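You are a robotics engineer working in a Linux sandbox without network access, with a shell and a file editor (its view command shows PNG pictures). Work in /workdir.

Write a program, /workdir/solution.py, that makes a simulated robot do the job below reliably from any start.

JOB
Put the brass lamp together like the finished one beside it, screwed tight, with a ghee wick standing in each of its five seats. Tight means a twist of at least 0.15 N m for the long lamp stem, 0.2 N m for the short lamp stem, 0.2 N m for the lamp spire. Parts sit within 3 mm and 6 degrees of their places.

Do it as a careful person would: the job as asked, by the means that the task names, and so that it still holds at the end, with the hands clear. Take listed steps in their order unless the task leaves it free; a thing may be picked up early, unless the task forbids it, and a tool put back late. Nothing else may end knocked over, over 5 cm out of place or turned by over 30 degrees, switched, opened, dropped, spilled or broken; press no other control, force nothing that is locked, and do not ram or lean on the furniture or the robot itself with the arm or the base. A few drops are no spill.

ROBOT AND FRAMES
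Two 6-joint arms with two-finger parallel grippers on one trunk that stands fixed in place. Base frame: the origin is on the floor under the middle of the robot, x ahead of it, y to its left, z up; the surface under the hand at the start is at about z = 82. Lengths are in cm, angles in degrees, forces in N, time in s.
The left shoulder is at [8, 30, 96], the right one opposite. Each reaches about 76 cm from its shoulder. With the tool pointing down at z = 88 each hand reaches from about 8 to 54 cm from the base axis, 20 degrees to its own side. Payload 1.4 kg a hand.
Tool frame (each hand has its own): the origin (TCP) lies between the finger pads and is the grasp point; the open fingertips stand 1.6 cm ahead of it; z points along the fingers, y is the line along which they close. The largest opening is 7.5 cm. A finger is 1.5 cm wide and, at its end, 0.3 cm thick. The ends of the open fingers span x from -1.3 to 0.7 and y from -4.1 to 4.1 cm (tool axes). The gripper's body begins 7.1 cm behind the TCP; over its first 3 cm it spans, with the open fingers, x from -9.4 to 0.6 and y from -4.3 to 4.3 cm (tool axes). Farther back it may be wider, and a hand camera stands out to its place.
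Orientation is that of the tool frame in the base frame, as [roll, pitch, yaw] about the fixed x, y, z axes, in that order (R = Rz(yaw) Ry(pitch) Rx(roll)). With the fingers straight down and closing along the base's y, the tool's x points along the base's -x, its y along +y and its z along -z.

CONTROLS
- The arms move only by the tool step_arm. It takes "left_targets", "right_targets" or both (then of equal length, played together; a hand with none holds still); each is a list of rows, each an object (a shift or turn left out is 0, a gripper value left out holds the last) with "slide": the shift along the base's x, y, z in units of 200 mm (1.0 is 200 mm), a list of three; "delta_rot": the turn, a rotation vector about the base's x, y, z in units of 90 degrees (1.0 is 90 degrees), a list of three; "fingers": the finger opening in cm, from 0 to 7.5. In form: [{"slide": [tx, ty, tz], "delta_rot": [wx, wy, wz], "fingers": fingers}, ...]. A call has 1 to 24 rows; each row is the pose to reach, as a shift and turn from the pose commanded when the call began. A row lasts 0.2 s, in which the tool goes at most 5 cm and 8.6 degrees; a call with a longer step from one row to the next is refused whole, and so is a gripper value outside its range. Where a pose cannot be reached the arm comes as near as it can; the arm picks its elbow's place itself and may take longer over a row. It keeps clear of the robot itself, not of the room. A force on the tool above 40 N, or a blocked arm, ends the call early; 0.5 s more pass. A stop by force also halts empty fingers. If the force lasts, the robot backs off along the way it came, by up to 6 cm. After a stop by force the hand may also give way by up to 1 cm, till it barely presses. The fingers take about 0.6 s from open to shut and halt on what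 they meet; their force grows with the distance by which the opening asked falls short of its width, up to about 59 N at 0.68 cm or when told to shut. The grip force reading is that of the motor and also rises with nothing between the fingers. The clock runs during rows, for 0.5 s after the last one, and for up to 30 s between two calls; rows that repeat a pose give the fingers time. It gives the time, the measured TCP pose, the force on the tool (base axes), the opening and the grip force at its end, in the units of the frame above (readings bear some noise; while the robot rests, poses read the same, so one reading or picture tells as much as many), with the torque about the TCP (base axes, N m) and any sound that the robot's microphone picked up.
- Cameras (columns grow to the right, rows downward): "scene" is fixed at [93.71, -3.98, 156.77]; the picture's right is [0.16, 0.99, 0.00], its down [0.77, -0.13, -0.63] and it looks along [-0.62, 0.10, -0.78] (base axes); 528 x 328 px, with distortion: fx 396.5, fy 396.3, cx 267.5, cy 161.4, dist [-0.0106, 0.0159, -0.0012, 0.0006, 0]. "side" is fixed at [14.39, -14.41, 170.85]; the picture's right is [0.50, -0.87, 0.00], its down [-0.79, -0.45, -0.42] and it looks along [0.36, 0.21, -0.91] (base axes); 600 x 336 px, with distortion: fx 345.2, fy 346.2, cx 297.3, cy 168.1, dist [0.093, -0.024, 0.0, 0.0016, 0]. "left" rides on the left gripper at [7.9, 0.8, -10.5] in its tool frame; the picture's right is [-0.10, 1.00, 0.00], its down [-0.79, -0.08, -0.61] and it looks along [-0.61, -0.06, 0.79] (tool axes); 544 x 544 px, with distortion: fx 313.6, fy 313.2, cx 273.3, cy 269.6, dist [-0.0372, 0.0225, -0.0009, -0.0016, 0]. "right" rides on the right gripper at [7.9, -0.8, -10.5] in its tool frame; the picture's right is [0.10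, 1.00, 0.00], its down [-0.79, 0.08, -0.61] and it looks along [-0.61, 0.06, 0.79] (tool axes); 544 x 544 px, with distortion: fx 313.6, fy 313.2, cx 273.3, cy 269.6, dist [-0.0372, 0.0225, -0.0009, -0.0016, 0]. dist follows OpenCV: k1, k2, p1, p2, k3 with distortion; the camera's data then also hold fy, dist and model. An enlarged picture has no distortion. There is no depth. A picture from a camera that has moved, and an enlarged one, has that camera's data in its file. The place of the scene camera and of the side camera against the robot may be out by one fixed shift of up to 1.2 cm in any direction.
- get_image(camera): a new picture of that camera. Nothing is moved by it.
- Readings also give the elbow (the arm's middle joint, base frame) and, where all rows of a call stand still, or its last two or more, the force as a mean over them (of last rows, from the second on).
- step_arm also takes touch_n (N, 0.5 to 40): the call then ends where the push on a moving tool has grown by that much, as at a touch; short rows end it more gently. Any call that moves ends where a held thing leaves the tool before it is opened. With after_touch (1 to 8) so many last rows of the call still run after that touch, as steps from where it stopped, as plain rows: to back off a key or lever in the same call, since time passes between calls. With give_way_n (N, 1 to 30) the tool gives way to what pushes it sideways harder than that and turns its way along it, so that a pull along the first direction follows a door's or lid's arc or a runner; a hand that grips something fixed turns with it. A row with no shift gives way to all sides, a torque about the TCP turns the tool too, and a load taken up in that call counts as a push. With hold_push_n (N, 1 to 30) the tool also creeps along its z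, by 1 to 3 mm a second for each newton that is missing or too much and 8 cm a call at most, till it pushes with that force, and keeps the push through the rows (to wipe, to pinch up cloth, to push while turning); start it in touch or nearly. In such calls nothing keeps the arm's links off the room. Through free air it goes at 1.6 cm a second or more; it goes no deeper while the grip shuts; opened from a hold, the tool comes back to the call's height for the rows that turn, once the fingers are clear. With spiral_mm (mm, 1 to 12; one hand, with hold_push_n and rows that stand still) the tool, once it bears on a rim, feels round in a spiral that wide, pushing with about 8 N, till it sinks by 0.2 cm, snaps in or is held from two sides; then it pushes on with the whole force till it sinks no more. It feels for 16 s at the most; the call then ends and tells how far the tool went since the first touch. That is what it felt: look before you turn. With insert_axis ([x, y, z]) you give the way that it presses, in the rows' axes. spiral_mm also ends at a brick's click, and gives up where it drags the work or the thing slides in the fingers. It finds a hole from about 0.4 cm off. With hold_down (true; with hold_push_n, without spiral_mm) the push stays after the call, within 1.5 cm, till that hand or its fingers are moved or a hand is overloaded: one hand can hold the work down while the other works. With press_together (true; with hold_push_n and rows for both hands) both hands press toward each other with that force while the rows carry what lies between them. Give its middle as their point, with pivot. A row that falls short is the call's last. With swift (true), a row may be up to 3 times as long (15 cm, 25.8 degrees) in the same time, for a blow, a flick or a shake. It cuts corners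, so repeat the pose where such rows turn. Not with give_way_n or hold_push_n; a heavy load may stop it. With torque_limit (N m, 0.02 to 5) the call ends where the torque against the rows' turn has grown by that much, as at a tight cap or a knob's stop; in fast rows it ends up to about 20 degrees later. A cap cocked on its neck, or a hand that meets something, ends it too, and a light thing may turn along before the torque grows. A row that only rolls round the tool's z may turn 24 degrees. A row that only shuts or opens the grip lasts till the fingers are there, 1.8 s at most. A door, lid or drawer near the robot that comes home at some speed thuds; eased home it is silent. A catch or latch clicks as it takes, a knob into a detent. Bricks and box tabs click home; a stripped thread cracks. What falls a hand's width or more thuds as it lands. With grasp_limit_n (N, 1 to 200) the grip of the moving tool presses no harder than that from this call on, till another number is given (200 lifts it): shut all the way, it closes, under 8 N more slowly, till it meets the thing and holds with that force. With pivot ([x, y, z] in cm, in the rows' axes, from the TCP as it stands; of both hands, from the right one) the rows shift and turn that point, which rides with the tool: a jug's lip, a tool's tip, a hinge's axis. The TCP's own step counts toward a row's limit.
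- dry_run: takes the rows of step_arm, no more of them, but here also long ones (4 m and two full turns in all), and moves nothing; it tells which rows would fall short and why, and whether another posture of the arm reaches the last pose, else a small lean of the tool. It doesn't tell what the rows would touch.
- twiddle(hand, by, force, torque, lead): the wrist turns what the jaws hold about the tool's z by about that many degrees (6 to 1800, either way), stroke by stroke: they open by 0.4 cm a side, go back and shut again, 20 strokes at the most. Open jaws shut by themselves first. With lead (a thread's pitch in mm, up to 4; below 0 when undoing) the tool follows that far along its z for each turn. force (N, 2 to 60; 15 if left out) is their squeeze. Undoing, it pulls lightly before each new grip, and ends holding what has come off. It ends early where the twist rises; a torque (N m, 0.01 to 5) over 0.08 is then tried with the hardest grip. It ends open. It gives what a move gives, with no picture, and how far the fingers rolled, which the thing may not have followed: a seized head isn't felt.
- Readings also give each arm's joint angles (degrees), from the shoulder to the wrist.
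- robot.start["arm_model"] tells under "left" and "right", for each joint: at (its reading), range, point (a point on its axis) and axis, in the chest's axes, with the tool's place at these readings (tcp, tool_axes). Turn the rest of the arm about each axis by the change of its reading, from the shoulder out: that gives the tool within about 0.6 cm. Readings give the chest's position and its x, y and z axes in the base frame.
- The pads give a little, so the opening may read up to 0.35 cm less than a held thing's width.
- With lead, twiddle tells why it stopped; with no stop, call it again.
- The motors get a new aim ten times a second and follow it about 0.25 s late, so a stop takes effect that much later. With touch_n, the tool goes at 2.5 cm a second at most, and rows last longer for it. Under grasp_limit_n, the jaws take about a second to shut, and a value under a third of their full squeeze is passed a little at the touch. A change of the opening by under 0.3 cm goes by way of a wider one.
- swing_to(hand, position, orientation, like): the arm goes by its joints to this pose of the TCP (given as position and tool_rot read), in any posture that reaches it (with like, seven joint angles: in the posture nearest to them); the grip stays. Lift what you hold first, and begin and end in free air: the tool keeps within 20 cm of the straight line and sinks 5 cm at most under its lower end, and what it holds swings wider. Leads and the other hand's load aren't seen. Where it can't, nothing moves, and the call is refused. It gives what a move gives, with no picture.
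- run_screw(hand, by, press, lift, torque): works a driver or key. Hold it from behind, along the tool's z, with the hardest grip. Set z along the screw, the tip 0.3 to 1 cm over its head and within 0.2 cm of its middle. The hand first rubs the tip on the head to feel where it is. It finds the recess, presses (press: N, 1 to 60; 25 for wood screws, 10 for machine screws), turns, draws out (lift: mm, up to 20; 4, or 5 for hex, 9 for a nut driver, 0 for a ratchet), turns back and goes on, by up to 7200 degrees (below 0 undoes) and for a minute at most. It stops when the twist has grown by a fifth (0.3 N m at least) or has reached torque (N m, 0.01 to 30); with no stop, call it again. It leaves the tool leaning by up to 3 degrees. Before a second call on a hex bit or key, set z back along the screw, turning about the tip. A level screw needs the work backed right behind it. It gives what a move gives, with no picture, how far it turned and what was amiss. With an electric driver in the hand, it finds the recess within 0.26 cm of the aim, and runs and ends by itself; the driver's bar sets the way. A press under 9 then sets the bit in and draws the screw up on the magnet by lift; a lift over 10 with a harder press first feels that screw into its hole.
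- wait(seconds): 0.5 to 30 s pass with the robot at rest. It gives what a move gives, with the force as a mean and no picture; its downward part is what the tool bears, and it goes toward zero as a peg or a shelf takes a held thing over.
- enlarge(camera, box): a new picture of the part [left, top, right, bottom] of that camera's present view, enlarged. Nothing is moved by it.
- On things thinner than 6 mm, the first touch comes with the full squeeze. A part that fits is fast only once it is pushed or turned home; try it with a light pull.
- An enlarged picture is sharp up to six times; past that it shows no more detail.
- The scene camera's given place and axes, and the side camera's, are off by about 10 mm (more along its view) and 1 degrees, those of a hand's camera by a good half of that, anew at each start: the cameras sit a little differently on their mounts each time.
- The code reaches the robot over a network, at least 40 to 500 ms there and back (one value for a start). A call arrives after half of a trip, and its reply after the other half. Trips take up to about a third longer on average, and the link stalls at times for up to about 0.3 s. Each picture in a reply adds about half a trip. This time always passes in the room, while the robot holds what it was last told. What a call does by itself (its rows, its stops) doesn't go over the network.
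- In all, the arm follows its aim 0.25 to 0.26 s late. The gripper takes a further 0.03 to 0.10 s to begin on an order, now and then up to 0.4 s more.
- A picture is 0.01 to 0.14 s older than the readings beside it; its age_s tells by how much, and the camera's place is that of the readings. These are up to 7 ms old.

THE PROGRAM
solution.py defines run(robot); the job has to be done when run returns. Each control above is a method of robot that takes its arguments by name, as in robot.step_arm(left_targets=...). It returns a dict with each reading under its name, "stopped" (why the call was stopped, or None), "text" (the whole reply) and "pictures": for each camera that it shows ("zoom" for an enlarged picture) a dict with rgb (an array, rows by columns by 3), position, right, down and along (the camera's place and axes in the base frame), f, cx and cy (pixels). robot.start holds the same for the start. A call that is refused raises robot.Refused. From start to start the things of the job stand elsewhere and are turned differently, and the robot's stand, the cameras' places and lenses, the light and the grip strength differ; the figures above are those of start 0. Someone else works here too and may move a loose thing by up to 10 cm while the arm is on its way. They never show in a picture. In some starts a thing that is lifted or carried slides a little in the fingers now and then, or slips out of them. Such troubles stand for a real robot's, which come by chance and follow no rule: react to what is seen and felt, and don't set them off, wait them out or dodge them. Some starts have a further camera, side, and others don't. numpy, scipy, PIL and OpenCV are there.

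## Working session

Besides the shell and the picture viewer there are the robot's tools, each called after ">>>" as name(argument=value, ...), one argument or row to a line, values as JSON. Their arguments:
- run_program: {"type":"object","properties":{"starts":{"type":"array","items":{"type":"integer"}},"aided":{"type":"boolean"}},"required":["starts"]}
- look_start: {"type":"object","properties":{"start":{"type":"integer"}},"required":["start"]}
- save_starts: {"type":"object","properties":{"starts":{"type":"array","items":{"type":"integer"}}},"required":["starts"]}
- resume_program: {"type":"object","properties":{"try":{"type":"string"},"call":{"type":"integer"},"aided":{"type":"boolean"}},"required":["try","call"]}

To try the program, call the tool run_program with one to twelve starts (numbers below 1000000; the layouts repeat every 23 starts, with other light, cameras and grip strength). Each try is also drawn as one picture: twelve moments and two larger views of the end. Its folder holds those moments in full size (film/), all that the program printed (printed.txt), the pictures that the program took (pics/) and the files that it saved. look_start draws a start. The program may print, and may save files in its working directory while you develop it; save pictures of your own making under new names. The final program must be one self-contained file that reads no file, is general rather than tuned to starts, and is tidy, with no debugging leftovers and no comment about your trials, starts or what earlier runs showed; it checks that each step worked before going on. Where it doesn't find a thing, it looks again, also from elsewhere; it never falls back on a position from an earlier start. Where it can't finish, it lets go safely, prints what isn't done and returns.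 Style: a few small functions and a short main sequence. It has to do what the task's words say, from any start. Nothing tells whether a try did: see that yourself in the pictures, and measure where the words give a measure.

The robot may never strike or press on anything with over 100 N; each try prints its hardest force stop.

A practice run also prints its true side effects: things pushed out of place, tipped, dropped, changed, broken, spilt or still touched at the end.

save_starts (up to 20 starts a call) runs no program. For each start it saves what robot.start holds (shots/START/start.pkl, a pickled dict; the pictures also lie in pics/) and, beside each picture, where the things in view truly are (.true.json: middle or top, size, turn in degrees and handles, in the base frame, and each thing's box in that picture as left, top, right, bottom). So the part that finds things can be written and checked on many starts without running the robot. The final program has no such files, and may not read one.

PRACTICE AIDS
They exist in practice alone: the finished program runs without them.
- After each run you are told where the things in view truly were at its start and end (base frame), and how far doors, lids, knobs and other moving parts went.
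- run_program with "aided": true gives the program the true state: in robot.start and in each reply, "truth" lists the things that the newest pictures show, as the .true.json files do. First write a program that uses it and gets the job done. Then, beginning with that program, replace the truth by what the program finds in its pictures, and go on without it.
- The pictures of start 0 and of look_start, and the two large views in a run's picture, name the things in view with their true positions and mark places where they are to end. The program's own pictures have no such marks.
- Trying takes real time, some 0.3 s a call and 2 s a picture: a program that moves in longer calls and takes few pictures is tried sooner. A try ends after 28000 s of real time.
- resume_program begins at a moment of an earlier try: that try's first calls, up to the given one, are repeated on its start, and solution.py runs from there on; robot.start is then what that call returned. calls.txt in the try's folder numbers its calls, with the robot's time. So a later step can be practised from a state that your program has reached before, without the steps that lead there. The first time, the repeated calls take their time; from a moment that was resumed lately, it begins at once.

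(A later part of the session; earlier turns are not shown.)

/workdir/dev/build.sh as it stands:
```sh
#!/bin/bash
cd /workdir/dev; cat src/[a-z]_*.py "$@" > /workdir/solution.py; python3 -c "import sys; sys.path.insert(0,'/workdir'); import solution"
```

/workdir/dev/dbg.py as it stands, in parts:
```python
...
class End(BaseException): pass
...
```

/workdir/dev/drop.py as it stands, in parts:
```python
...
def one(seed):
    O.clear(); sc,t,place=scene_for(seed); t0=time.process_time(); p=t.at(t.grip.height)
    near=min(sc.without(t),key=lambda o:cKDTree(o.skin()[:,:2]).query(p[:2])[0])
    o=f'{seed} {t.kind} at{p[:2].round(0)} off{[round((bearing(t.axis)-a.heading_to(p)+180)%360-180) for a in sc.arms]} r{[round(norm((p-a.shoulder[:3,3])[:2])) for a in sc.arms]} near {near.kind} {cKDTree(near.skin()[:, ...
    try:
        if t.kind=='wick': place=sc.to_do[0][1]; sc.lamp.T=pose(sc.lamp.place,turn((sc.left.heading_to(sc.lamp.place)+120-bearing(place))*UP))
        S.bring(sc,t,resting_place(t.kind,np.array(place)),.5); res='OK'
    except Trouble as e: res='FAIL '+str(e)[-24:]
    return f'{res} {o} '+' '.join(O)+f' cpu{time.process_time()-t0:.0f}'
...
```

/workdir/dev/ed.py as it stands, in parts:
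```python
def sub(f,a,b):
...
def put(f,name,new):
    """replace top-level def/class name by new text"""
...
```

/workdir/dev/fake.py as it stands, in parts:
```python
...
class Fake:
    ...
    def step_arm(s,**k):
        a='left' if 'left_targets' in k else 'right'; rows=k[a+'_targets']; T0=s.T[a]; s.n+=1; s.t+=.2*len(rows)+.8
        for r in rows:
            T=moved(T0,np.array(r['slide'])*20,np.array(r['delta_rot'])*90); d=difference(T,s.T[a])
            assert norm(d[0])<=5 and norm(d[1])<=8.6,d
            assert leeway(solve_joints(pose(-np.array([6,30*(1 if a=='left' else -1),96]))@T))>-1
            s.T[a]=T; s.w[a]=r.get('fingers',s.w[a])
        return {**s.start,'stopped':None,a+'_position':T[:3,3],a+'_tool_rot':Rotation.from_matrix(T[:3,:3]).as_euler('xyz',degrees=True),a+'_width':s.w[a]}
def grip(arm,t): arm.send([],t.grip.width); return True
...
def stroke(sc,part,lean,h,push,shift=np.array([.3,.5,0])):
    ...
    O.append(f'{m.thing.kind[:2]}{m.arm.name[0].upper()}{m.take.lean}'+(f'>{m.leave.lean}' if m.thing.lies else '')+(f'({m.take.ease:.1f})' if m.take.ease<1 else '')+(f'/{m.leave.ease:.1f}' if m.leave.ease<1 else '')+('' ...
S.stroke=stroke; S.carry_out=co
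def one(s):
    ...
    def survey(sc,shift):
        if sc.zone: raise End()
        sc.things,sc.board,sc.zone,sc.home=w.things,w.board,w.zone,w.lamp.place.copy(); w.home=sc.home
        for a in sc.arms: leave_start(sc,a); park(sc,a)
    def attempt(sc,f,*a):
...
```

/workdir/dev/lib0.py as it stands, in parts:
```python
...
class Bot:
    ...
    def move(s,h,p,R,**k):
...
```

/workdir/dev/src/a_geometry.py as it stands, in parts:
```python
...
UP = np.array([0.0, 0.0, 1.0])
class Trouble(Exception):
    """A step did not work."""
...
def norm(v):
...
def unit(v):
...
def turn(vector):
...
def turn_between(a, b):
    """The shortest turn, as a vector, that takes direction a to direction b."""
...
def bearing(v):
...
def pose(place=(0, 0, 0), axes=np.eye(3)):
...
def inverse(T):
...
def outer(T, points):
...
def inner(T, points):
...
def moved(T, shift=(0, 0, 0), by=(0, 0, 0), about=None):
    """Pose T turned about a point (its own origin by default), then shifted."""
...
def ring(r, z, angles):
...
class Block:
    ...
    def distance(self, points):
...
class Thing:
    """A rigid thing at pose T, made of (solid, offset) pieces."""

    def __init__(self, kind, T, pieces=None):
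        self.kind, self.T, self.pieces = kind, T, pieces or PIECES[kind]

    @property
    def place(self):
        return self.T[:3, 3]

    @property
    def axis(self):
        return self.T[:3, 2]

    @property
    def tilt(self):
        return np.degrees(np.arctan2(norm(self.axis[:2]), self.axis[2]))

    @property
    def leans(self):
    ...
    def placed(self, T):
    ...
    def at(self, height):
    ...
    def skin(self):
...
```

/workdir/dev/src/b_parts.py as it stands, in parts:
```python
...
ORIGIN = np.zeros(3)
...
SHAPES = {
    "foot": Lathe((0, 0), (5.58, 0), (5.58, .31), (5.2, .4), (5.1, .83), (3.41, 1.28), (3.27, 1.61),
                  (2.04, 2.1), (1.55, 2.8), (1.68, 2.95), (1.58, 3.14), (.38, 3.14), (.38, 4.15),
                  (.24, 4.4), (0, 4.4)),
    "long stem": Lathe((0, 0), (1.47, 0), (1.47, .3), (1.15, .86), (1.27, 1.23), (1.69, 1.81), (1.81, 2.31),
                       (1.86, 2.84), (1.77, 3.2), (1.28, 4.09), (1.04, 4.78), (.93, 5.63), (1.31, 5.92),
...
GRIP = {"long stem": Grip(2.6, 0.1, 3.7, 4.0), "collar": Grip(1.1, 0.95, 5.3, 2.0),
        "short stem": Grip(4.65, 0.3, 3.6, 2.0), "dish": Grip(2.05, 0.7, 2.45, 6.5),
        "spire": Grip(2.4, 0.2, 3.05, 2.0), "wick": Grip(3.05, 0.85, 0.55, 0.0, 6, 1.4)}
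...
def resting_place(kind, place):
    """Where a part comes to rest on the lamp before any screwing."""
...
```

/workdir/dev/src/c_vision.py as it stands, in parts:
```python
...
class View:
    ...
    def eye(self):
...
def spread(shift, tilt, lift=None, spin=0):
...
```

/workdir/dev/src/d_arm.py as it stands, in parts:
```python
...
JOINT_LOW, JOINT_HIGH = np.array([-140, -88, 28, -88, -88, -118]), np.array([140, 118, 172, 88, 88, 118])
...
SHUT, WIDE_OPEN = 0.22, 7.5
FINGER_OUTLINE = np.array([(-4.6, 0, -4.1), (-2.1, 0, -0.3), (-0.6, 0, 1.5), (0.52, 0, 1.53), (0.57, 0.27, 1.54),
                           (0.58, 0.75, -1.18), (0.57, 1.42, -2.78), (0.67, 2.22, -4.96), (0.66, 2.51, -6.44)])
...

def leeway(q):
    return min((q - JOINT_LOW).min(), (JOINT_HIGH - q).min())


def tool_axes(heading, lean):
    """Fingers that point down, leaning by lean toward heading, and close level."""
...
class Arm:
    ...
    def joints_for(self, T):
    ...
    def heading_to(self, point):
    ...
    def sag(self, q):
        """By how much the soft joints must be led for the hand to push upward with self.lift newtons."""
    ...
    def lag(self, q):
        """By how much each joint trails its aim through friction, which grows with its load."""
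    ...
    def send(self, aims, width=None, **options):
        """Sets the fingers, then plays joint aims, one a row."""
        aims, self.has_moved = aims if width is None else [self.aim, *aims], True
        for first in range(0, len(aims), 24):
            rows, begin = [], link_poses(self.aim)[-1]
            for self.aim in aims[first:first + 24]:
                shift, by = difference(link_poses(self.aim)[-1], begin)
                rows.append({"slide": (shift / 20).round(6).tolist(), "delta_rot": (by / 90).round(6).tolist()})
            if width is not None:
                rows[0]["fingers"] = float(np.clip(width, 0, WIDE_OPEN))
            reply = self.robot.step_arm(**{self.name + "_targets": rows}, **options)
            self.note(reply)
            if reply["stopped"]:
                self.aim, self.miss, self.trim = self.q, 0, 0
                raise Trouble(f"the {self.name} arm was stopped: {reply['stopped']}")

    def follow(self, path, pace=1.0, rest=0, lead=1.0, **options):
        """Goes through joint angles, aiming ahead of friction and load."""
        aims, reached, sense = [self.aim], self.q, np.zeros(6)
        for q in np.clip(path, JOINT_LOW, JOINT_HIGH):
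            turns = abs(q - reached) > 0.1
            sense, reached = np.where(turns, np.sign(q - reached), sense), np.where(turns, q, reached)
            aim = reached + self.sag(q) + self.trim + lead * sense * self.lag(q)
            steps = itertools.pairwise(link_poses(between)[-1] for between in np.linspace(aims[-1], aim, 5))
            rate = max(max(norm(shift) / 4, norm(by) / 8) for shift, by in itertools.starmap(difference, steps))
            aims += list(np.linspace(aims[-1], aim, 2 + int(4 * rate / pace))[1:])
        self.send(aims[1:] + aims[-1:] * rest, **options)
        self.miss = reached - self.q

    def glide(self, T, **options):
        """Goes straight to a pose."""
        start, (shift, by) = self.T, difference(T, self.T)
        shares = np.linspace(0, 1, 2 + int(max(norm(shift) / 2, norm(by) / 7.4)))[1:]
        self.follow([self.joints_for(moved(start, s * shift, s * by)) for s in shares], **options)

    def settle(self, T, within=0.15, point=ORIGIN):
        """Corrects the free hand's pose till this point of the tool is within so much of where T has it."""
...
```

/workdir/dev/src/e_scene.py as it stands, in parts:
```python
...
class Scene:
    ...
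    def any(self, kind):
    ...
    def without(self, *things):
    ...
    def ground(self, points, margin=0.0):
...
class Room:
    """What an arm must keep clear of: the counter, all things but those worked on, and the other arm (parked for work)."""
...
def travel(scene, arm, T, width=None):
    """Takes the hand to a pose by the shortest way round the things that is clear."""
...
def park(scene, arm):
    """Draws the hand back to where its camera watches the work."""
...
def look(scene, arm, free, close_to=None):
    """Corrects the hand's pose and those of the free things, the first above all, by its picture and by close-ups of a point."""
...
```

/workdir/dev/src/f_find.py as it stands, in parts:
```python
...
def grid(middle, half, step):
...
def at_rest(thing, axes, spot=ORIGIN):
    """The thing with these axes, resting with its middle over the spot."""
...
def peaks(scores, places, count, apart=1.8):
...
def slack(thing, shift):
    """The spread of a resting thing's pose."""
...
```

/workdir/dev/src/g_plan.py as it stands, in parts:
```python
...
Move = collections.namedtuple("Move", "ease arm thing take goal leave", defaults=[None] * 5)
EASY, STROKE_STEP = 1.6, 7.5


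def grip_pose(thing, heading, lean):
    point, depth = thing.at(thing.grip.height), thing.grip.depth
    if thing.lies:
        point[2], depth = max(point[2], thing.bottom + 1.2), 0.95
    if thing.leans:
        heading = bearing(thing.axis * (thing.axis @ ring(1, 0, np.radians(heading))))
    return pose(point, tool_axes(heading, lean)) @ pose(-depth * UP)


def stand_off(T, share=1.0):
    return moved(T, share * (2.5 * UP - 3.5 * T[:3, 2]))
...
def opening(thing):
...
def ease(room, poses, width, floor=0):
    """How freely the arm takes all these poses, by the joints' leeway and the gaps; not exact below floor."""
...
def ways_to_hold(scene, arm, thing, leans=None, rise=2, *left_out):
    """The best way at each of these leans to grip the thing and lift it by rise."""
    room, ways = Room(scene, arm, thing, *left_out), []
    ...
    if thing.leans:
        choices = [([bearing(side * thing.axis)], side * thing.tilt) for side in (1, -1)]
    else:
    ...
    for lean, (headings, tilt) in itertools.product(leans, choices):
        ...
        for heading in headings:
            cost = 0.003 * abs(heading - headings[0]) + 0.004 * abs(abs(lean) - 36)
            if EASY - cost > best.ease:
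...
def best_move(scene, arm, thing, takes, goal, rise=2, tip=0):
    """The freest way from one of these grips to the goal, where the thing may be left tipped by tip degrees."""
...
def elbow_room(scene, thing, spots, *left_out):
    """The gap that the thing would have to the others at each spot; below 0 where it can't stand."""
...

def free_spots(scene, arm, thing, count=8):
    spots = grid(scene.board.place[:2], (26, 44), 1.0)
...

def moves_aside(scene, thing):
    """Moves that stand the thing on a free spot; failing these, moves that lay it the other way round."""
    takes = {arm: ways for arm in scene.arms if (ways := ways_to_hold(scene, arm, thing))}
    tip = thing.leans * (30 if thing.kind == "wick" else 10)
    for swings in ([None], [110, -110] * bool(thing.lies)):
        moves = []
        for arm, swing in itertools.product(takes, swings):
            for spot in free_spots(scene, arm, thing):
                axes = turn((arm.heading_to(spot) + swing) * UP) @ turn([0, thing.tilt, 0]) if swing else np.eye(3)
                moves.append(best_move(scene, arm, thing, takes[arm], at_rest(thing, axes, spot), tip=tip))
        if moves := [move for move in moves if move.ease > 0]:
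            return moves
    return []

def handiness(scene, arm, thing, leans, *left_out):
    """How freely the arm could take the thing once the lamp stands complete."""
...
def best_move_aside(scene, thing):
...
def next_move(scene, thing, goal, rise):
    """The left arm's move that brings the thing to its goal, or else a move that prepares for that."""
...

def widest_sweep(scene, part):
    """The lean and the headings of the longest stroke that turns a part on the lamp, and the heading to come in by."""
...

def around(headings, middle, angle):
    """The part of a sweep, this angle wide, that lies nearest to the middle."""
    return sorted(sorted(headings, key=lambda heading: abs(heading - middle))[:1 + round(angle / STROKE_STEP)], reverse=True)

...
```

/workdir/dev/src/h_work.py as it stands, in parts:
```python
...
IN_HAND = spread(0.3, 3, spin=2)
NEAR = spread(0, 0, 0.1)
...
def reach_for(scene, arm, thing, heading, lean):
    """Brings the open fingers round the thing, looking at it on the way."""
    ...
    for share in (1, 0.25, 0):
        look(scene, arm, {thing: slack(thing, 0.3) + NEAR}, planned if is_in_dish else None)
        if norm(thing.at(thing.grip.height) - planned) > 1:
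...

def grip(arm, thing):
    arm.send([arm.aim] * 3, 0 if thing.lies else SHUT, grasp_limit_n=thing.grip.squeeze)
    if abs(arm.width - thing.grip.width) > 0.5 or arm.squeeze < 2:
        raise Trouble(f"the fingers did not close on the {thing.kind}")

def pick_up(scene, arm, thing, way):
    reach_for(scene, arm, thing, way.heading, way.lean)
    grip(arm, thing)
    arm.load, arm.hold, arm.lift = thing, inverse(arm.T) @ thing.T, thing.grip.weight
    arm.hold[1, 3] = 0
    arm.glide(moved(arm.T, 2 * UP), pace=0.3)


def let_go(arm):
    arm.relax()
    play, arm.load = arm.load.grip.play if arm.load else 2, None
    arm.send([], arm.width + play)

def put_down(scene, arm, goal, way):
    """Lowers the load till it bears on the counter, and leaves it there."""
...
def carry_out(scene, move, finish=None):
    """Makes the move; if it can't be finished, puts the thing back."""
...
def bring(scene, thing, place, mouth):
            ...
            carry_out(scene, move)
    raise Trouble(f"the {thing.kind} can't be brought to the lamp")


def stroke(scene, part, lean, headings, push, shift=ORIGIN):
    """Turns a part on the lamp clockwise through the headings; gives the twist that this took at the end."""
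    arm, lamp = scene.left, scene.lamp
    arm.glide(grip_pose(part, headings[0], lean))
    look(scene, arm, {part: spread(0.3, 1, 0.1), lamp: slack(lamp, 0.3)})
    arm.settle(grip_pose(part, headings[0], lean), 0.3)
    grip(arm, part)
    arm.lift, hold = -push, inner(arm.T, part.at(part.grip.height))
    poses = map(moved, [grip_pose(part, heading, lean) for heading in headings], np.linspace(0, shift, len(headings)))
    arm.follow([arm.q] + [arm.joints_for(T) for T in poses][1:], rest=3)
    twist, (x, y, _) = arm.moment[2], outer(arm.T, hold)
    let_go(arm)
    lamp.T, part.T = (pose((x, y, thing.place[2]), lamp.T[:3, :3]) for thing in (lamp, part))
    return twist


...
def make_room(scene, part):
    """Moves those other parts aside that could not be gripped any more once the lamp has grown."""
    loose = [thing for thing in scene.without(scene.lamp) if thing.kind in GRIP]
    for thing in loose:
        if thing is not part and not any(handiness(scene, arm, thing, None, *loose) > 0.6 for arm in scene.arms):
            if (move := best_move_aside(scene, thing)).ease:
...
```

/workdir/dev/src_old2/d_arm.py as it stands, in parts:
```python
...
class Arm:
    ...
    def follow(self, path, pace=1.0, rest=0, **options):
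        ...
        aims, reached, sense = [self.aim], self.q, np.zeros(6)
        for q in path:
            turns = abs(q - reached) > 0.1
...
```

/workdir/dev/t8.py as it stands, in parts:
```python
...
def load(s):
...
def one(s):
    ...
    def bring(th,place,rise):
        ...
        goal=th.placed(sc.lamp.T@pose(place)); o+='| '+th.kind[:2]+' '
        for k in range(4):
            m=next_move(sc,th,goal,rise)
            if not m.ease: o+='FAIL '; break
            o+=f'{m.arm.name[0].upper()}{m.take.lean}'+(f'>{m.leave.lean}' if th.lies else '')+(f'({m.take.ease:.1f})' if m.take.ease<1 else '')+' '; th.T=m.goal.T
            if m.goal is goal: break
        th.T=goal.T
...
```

```bash
cd /workdir/dev; cat ed.py; rm -rf src_old5; cp -r src src_old5; python3 - <<'E'
from ed import *
# reach limits
put('d','leeway','''def leeway(q):
    """Degrees to the nearest end of a joint's range; those of a nearly straight elbow count half."""
    return min(((q - JOINT_LOW) / (1, 1, 2, 1, 1, 1)).min(), (JOINT_HIGH - q).min())
''')
sub('d','''            if reply["stopped"]:
                self.aim, self.miss, self.trim = self.q, 0, 0
                raise Trouble(f"the {self.name} arm was stopped: {reply['stopped']}")''','''            if reply["stopped"] or "out of reach" in reply["text"]:
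                self.aim, self.miss, self.trim = self.q, 0, 0
                raise Trouble(f"the {self.name} arm did not get there: {reply['stopped'] or 'out of reach'}")''')
sub('d','for q in np.clip(path, JOINT_LOW, JOINT_HIGH):','for q in path:')
sub('d','aim = reached + self.sag(q) + self.trim + lead * sense * self.lag(q)','aim = np.clip(reached + self.sag(q) + self.trim + lead * sense * self.lag(q), JOINT_LOW - 1, JOINT_HIGH + 1)')
sub('d','''"""Goes straight to a pose."""''','''"""Goes straight toward a pose, as far as the joints allow."""''')
sub('d','''        self.follow([self.joints_for(moved(start, s * shift, s * by)) for s in shares], **options)''','''        path = [self.joints_for(moved(start, s * shift, s * by)) for s in shares]
        self.follow([q for q in path if leeway(q) > -1], **options)''')
# grips
sub('h','''def grip(arm, thing):
''','''def grip(arm, thing):
    arm.send([(arm.aim + arm.q) / 2])
''')
put('h','pick_up','''def pick_up(scene, arm, thing, way):
    reach_for(scene, arm, thing, way.heading, way.lean)
    grip(arm, thing)
    held, width = thing.placed(inverse(arm.T) @ thing.T), arm.width
    point = held.at(thing.grip.height)
    arm.load, arm.lift = thing, thing.grip.weight
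    arm.hold = moved(held.T, (0, -point[1], 0), turn_between(held.axis, held.axis * (1, 0, 1)), point)
    arm.glide(moved(arm.T, 2 * UP), pace=0.3)
    if arm.width < width - 0.5 or arm.squeeze < 2:
        raise Trouble(f"the {thing.kind} slipped")
''')
put('h','put_down','''def resting_pose(scene, arm, goal, T):
    """The hand's pose near T that rests its load on the goal's spot, turned like the goal as far as there is room."""
    room, by = Room(scene, arm, goal), turn_between((T @ arm.hold)[:3, 2], goal.axis)
    for share in (1, 0.75, 0.5, 0.25, 0):
        held = arm.load.placed(moved(T, by=share * by) @ arm.hold)
        x, y, _ = goal.at(1) - held.at(1)
        resting = moved(T, (x, y, goal.bottom - held.bottom), share * by)
        if ease(room, [resting], arm.width) > 0.2:
            break
    return resting


def put_down(scene, arm, goal, way):
    """Lowers the load till it bears on the counter, and leaves it there."""
    thing, T = arm.load, grip_pose(goal, way.heading, way.lean)
    travel(scene, arm, moved(resting_pose(scene, arm, goal, T), 2 * UP))
    for height in (0.7, -0.15):
        look(scene, arm, {thing: IN_HAND})
        arm.glide(moved(resting_pose(scene, arm, goal, T), height * UP), pace=0.2)
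    let_go(arm)
    thing.T = moved(thing.T, by=turn_between(thing.axis, goal.axis))
    thing.T[2, 3] += goal.bottom - thing.bottom
    arm.glide(stand_off(arm.T, 2.2), pace=0.4)
    look(scene, arm, {thing: slack(thing, 0.4)})
''')
sub('h','{thing: slack(thing, 0.3) + NEAR}','{thing: slack(thing, 0.3) + NEAR * (thing is not scene.lamp)}')
put('h','stroke','''def stroke(scene, part, lean, headings, push, shift=ORIGIN):
    """Turns a part on the lamp clockwise through the headings; gives the twist that this took at the end."""
    arm, lamp = scene.left, scene.lamp
    arm.glide(sweep_poses(scene, part, lean, headings)[0])
    look(scene, arm, {part: spread(0.3, 1, 0.1), lamp: slack(lamp, 0.3)})
    first, *poses = sweep_poses(scene, part, lean, headings, shift)
    arm.settle(first, 0.3)
    grip(arm, part)
    arm.lift, hold = -push, inner(arm.T, part.at(part.grip.height))
    arm.follow([arm.q, *map(arm.joints_for, poses)], rest=3)
    twist, (x, y, _) = arm.moment[2], outer(arm.T, hold)
    let_go(arm)
    lamp.T, part.T = (pose((x, y, thing.place[2]), lamp.T[:3, :3]) for thing in (lamp, part))
    return twist
''')
sub('g','''def around(headings''','''def sweep_poses(scene, part, lean, headings, shift=ORIGIN):
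    """The poses of a stroke that also shifts the lamp, through those headings that are still free where it now stands."""
    room, poses = Room(scene, scene.left, part, scene.lamp), [grip_pose(part, heading, lean) for heading in headings]
    poses = [T for T in poses if ease(room, [T], opening(part)) > 0.3]
    if len(poses) < 2:
        raise Trouble(f"there is no room to turn the {part.kind}")
    shifted = list(map(moved, poses, np.linspace(0, shift, len(poses))))
    return shifted if ease(room, shifted, opening(part)) > 0.2 else poses


def around(headings''')
sub('g','[:1 + round(angle / STROKE_STEP)]','[:2 + int(angle / STROKE_STEP - 0.5)]')
# skewed grips on lying things
put('g','grip_pose','''def grip_pose(thing, heading, lean):
    """The hand's pose to grip a thing; on one that leans or lies the fingers close nearly square to its axis."""
    point, depth = thing.at(thing.grip.height), thing.grip.depth
    if thing.lies:
        point[2], depth = max(point[2], thing.bottom + 1.2), 0.95
    if thing.leans:
        skew = (heading - bearing(thing.axis) + 90) % 180 - 90
        heading += np.clip(skew, -MOST_SKEW, MOST_SKEW) - skew
    return pose(point, tool_axes(heading, lean)) @ pose(-depth * UP)
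''')
sub('g','EASY, STROKE_STEP = 1.6, 7.5','EASY, STROKE_STEP, MOST_SKEW = 1.6, 7.5, 16')
sub('g','''[([bearing(side * thing.axis)], side * thing.tilt) for side in (1, -1)]''','''[(bearing(side * thing.axis) + np.array([0, -MOST_SKEW, MOST_SKEW]), side * thing.tilt) for side in (1, -1)]''')
sub('g','cost = 0.003 * abs(heading - headings[0])','cost = (0.04 if thing.leans else 0.003) * abs(heading - headings[0])')
put('g','free_spots','''def free_spots(scene, thing, arms, reach):
    """Some spots with room for the thing, if possible within this reach of these arms."""
    spots = grid(scene.board.place[:2], (26, 44), 1.0)
    spots[:, 2] = scene.ground(spots)
    spots = spots[scene.zone.distance(spots) < -2]
    far = np.max([norm((spots - arm.shoulder[:3, 3])[:, :2]) for arm in arms], 0)
    gaps = elbow_room(scene, thing, spots)
    scores = np.minimum(gaps, 6) - 0.4 * np.maximum(far - reach, 0) - 0.03 * norm(spots - thing.place)
    spots, scores = spots[gaps > 1], scores[gaps > 1]
    return spots[peaks(scores, spots, 8, 4)]
''')
put('g','moves_aside','''def moves_aside(scene, thing):
    """Moves that stand the thing on a free spot; failing these, moves that lay it with its top toward the arm."""
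    takes = {arm: ways for arm in scene.arms if (ways := ways_to_hold(scene, arm, thing))}
    tip = thing.leans * (30 if thing.kind == "wick" else 10)
    moves = [best_move(scene, arm, thing, takes[arm], at_rest(thing, np.eye(3), spot), tip=tip)
             for arm in takes for spot in free_spots(scene, thing, (arm, scene.left), 50)]
    if thing.lies and not any(move.ease for move in moves):
        for arm, swing in itertools.product(takes, (120, -120)):
            for spot in free_spots(scene, thing, [arm], 42):
                goal = at_rest(thing, turn((arm.heading_to(spot) + swing) * UP) @ turn([0, thing.tilt, 0]), spot)
                moves.append(best_move(scene, arm, thing, takes[arm], goal, tip=42))
    return [move for move in moves if move.ease]
''')
E
sed -i "s/return {\*\*s.start,'stopped':None,/return {**s.start,'stopped':None,'text':'',a+'_grasp_force':9,/" fake.py
./build.sh dbg.py; time OMP_NUM_THREADS=1 python3 drop.py $(grep ^FAIL /tmp/drop0 | awk '{print $8}') > /tmp/drop1; grep -c ^OK /tmp/drop1; sort /tmp/drop1 | sed 's/t be brought to the lamp//'
```

```text
def sub(f,a,b):
    import glob
    f=f if '.' in f else glob.glob(f'/workdir/dev/src/{f}_*.py')[0]
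    s=open(f).read(); assert s.count(a)==1,(f,a,s.count(a)); open(f,'w').write(s.replace(a,b))
def put(f,name,new):
    """replace top-level def/class name by new text"""
    import glob,re
    f=f if '.' in f else glob.glob(f'/workdir/dev/src/{f}_*.py')[0]
    s=open(f).read(); m=re.search(r'^(def|class) '+name+r'\b.*?(?=\n\n\n|\n*\Z)',s,re.S|re.M); assert m,name
    open(f,'w').write(s[:m.start()]+new.strip('\n')+s[m.end():] if new else s[:m.start()]+s[m.end():].lstrip('\n'))
19
FAIL  0 long stem at[ 61. -11.] off[5, -50] r[69, 58] near dish 3.3 L35  cpu8
FAIL  16 long stem at[59. 22.] off[75, 22] r[53, 74] near lamp 1.9 L7  cpu1
FAIL  34 spire at[65. 16.] off[-63, -114] r[60, 75] near lamp 1.7 L9  cpu1
FAIL  4 long stem at[46. 12.] off[3, -67] r[44, 58] near lamp 1.3 L7  cpu1
FAIL  40 long stem at[50. -4.] off[114, 45] r[55, 51] near dish 2.8 L25  cpu1
FAIL  42 spire at[51. 28.] off[-7, -61] r[45, 73] near lamp 2.2 L9  cpu1
FAIL  44 long stem at[ 53. -10.] off[24, -39] r[62, 51] near dish 3.4 L34  cpu1
FAIL  49 short stem at[41.  8.] off[36, -42] r[42, 52] near spire 4.9 L12  cpu1
FAIL  52 long stem at[ 63. -13.] off[58, 4] r[71, 59] near collar 2.8 L33  cpu1
FAIL  53 short stem at[48.  6.] off[62, -9] r[48, 55] near dish 3.8 L14  cpu1
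FAIL  56 long stem at[ 67. -10.] off[118, 67] r[73, 65] near dish 13.1 L34  cpu1
FAIL  57 short stem at[55. 23.] off[64, 9] r[49, 72] near finished lamp 3.2 L9  cpu1
FAIL  63 wick at[44. 21.] off[76, 9] r[39, 63] near lamp 0.1 L7  cpu1
FAIL  66 spire at[48. 35.] off[-176, 134] r[42, 77] near lamp 0.6 L7  cpu1
FAIL  68 long stem at[55.  9.] off[-88, -149] r[53, 63] near lamp 1.9 L8  cpu1
FAIL  7 wick at[53.  8.] off[-20, -84] r[52, 60] near lamp 1.9 L10  cpu1
FAIL  8 long stem at[ 67. -20.] off[132, 83] r[79, 61] near dish 10.0 L41  cpu1
OK 1 short stem at[26.  7.] off[97, -14] r[30, 42] near wick 4.2 L26 shR8>4(0.3)/0.4* shR48>-36* shL36 cpu12
OK 19 wick at[41. 31.] off[-27, -86] r[35, 70] near lamp 2.2 L9 wiL52>24(0.0)/0.1* wiL-40>56(0.2)* wiL52/1.0 cpu6
OK 2 spire at[41. -4.] off[-54, -135] r[49, 44] near wick 2.3 L25 spR28>-48(0.1)/0.6* spL40 cpu2
OK 20 long stem at[35. -9.] off[-76, -166] r[48, 36] near wick 3.4 L43 loR24>24(0.2)* loR52>-44* loL36 cpu9
OK 26 spire at[46. 10.] off[-137, 153] r[45, 57] near lamp 1.8 L9 spL-40>44(0.2)* spL40 cpu3
OK 29 short stem at[42.  4.] off[44, -36] r[44, 49] near spire 6.5 L18 shL16>-12/0.7* shL-28>56(0.8)* shL36 cpu10
OK 30 spire at[39. 20.] off[-31, -104] r[35, 60] near wick 8.9 L18 spL24>-8/0.9* spL-32>52* spL52 cpu8
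OK 31 wick at[ 37. -13.] off[68, -15] r[53, 35] near wick 4.5 L33 wiR36>8/0.5* wiR-40>56* wiL56/1.0 cpu9
OK 32 long stem at[ 58. -12.] off[5, -53] r[67, 55] near collar 3.3 L36 loR32>-4(0.8)/0.3* loR-40>52(0.5)* loL32 cpu9
OK 33 short stem at[49. 15.] off[106, 40] r[45, 62] near lamp 3.1 L9 shR40>4(0.4)/0.3* shR44>-40* shL40 cpu8
OK 35 wick at[38. 19.] off[78, 2] r[34, 59] near lamp 2.0 L10 wiL-36>-4(0.7)/0.3* wiL-4>16(0.3)* wiL48>-40* wiL56 cpu18
OK 37 short stem at[59. 11.] off[121, 64] r[57, 67] near dish 2.9 L14 shL44>-40(0.4)* shL36 cpu2
OK 39 wick at[52. -1.] off[-41, -108] r[55, 54] near lamp 20.2 L28 wiR48>-48(0.9)* wiL52/1.0 cpu3
OK 46 spire at[34.  5.] off[72, -21] r[37, 45] near wick 5.8 L28 spL4>-12/0.8* spL40>40* spR52>-48(0.8)/0.6* spL44 cpu13
OK 58 spire at[40. 18.] off[71, -4] r[36, 59] near lamp 0.9 L9 spR44>4(0.3)/0.1* spR36>-44* spL40 cpu10
OK 61 short stem at[50. 17.] off[16, -48] r[46, 64] near lamp 3.1 L9 shL28>0(0.9)/0.5* shL40>-44* shL44 cpu11
OK 62 spire at[45. 22.] off[-15, -80] r[40, 65] near lamp 2.1 L9 spL52>20(0.0)/0.1* spL-44>56(0.3)/0.7* spL44 cpu5
OK 70 spire at[30. 21.] off[26, -59] r[26, 56] near lamp 7.4 L14 spL24>-4(0.5)/0.6* spR40>-40* spL40 cpu8
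OK 72 long stem at[ 59. -22.] off[156, 104] r[75, 54] near collar 11.8 L43 loR-32>56(0.3)/0.8* loL36 cpu2
real	1m31.468s
user	2m54.625s
sys	0m0.222s
```

```bash
cd /workdir/dev; python3 - <<'E'
from ed import *
sub('e','''    @property
    def lamp(self):''','''    @property
    def loose(self):
        return [thing for thing in self.things if thing.kind in SHAPES]

    @property
    def lamp(self):''')
sub('h','''    loose = [thing for thing in scene.without(scene.lamp) if thing.kind in GRIP]
    for thing in loose:
        if thing is not part and not any(handiness(scene, arm, thing, None, *loose) > 0.6''','''    for thing in scene.loose:
        if thing is not part and not any(handiness(scene, arm, thing, None, *scene.loose) > 0.6''')
sub('g','''def widest_sweep(''','''def clearing_move(scene, thing):
    """A move that takes away one of the loose things that keep the hands from this one."""
    near = sorted(scene.loose, key=lambda other: (other is not thing, norm(other.skin() - thing.at(thing.grip.height)).min()))[1:5]
    for count, other in enumerate(near, 1):
        if any(way.ease > 0.2 for arm in scene.arms for way in ways_to_hold(scene, arm, thing, None, 2, *near[:count])):
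            return best_move_aside(scene, other)
    return Move(0)


def rolling_path(scene, thing):
    """The arm and the poses with which shut fingertips roll a lying thing nearer and into the open."""
    middle, radius = thing.at(thing.grip.height), thing.grip.width / 2
    others, paths = cKDTree(np.vstack([other.skin() for other in scene.without(thing)])), []

    def worth(shift):
        far = min(norm((middle + shift - arm.shoulder[:3, 3])[:2]) for arm in scene.arms)
        outside = scene.zone.distance((middle + shift)[None])[0]
        return others.query(thing.skin() + shift)[0].clip(0, 6).mean() - max(far, 55) - max(outside, -2)

    for arm, angle in itertools.product(scene.arms, (90, -90, 50, -50, 130, -130)):
        room, along = Room(scene, arm, thing), ring(1, 0, np.radians(bearing(thing.axis) + angle))
        gain = (worth(5 * along) - worth(ORIGIN) + 0.5) * np.sin(np.radians(angle)) ** 2
        starts = [(middle - (radius + 1.4) * along, 1), (middle + radius * (0.5 * UP - 0.6 * along), 0.5)]
        for (start, hold), swing, lean in itertools.product(starts * bool(gain > 0), range(-60, 61, 20), range(30, 66, 5)):
            T = pose(start, tool_axes(arm.heading_to(start) + swing, lean)) @ pose(-FINGER_OUTLINE[3])
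            poses = [moved(T, ahead * along + rise * UP) for ahead, rise in ((0, 4), (0, 0), (4, 0), (8, 0), (7, 4))]
            paths.append((gain * hold * np.tanh(2 * ease(room, poses, SHUT)), arm, poses))
    value, arm, poses = max([(0, None, None), *paths], key=lambda path: path[0])
    if not arm:
        raise Trouble(f"the {thing.kind} lies out of reach")
    return arm, poses


def widest_sweep(''')
put('h','bring','''def roll(scene, thing):
    arm, (above, *poses) = rolling_path(scene, thing)
    park(scene, scene.other(arm))
    travel(scene, arm, above, SHUT)
    look(scene, arm, {})
    arm.settle(above, 0.3)
    for T in poses:
        arm.glide(T, pace=0.12)


def bring(scene, thing, place, mouth):
    """Puts a thing in a place on the lamp, first freeing it, standing it up or passing it nearer if need be."""
    for _ in range(7):
        goal = thing.placed(scene.lamp.T @ pose(place))
        move = next_move(scene, thing, goal, mouth + 1.8)
        if move.goal is goal:
            return carry_out(scene, move, functools.partial(fit_on, scene, place, mouth))
        if not move.ease and not (move := clearing_move(scene, thing)).ease:
            break
        carry_out(scene, move)
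    if thing.lies and not thing.is_raised:
        roll(scene, thing)
    raise Trouble(f"the {thing.kind} could not be gripped where it was")
''')
s=open('drop.py').read()
s=s.replace("""        S.bring(sc,t,resting_place(t.kind,np.array(place)),.5); res='OK'
""","""        for k in range(4):
            try: S.bring(sc,t,resting_place(t.kind,np.array(place)),.5); res='OK'; break
            except Trouble as e:
                if k==3 or 'gripped' not in str(e): raise
""")
open('drop.py','w').write(s)
s=open('fake.py').read()
s=s.replace("S.stroke=stroke;","""_roll=S.roll
def roll(sc,t):
    arm,P=S.rolling_path(sc,t); _roll(sc,t); d=unit((P[3]-P[1])[:3,3]); deep=norm(outer(P[1],FINGER_OUTLINE[3])-t.at(t.grip.height))>t.grip.width/2
    O.append(f'roll{arm.name[0]}{bearing(d):.0f}{"D" if deep else "s"}l{np.degrees(np.arccos(-P[1][2,2])):.0f}e{ease(Room(sc,arm,t),P,SHUT):.1f}'); t.T=moved(t.T,d*(6 if deep else 2.5))
S.roll=roll; S.stroke=stroke;""").replace("if sc.zone: raise End()","if sc.zone:\n            if 'roll' in O[-2] and len(O)<12: return\n            raise End()")
open('fake.py','w').write(s)
E
./build.sh dbg.py; time OMP_NUM_THREADS=1 python3 drop.py $(grep ^FAIL /tmp/drop1 | awk '{print $8}') > /tmp/drop2; grep -c ^OK /tmp/drop2; sort /tmp/drop2; python3 fake.py 3
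```

```text
10
FAIL  be gripped where it was 7 wick at[53.  8.] off[-20, -84] r[52, 60] near lamp 1.9 L10 rollr-136sl50e0.6 rollr-136sl45e1.3 rolll-136sl50e1.6 rolll-136sl30e1.6 cpu19
FAIL  spire lies out of reach 34 spire at[65. 16.] off[-63, -114] r[60, 75] near lamp 1.7 L9  cpu1
FAIL  spire lies out of reach 42 spire at[51. 28.] off[-7, -61] r[45, 73] near lamp 2.2 L9  cpu2
FAIL  spire lies out of reach 66 spire at[48. 35.] off[-176, 134] r[42, 77] near lamp 0.6 L7 rolll61Dl55e0.1 cpu4
FAIL e wick lies out of reach 63 wick at[44. 21.] off[76, 9] r[39, 63] near lamp 0.1 L7  cpu2
FAIL g stem lies out of reach 8 long stem at[ 67. -20.] off[132, 83] r[79, 61] near dish 10.0 L41 rollr-178Dl50e1.5 cpu3
FAIL t stem lies out of reach 57 short stem at[55. 23.] off[64, 9] r[49, 72] near finished lamp 3.2 L9  cpu1
OK 0 long stem at[ 61. -11.] off[5, -50] r[69, 58] near dish 3.3 L35 diR36* loR36>-4(0.6)/0.4* loR52>-44(1.0)/0.7* loL48 cpu8
OK 16 long stem at[59. 22.] off[75, 22] r[53, 74] near lamp 1.9 L7 rolll-63Dl30e0.5 rolll157Dl35e0.9 loL28>12(0.1)/0.2* loL44>-44(0.6)/0.5* loL36 cpu12
OK 4 long stem at[46. 12.] off[3, -67] r[44, 58] near lamp 1.3 L7 rolll-111sl30e1.2 loL8>-4(0.4)/0.4* loR40>-48(0.4)/0.7* loL36 cpu17
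OK 40 long stem at[50. -4.] off[114, 45] r[55, 51] near dish 2.8 L25 diR52(0.7)/0.1* loL48>-40(0.8)/0.6* loL36 cpu4
OK 44 long stem at[ 53. -10.] off[24, -39] r[62, 51] near dish 3.4 L34 diL36* loR20>12(0.3)/0.4* loR48>-40* loL40 cpu13
OK 49 short stem at[41.  8.] off[36, -42] r[42, 52] near spire 4.9 L12 rolll135Dl30e1.6 shL20>0/0.7* shL-28>56* shL36 cpu16
OK 52 long stem at[ 63. -13.] off[58, 4] r[71, 59] near collar 2.8 L33 diR44* loR32>-4(0.8)/0.4* loR-44>52(0.7)* loL40 cpu8
OK 53 short stem at[48.  6.] off[62, -9] r[48, 55] near dish 3.8 L14 rolll122Dl50e0.8 shL16>0/0.6* shR40>-44* shL44 cpu19
OK 56 long stem at[ 67. -10.] off[118, 67] r[73, 65] near dish 13.1 L34 rollr175Dl55e0.8 loR44>12(0.4)/0.3* loR48>-40* loL36 cpu9
OK 68 long stem at[55.  9.] off[-88, -149] r[53, 63] near lamp 1.9 L8 rolll-161Dl40e1.6 loR48>-44(0.2)/0.4* loL28 cpu5
3: !!the long stem lies out of reach ['mount', 'bring', 'roll', 'rolling_path'] Traceback (most recent call last):
  File "/workdir/dev/fake.py", line 48, in one
    try: S.run(r)
         ~~~~~^^^
  File "/workdir/solution.py", line 1649, in run
    attempt(scene, assemble, shift)
    ~~~~~~~^^^^^^^^^^^^^^^^^^^^^^^^
  File "/workdir/dev/fake.py", line 45, in attempt
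    try: f(sc,*a); return True
         ~^^^^^^^
  File "/workdir/solution.py", line 1636, in assemble
    survey(scene, shift)
    ~~~~~~^^^^^^^^^^^^^^
  File "/workdir/dev/fake.py", line 40, in survey
    if 'roll' in O[-2] and len(O)<12: return
                 ~^^^^
IndexError: list index out of range
 [0. 0.] d23.2 b9.9 t14 cpu2
real	1m16.353s
user	2m25.255s
sys	0m0.113s
```

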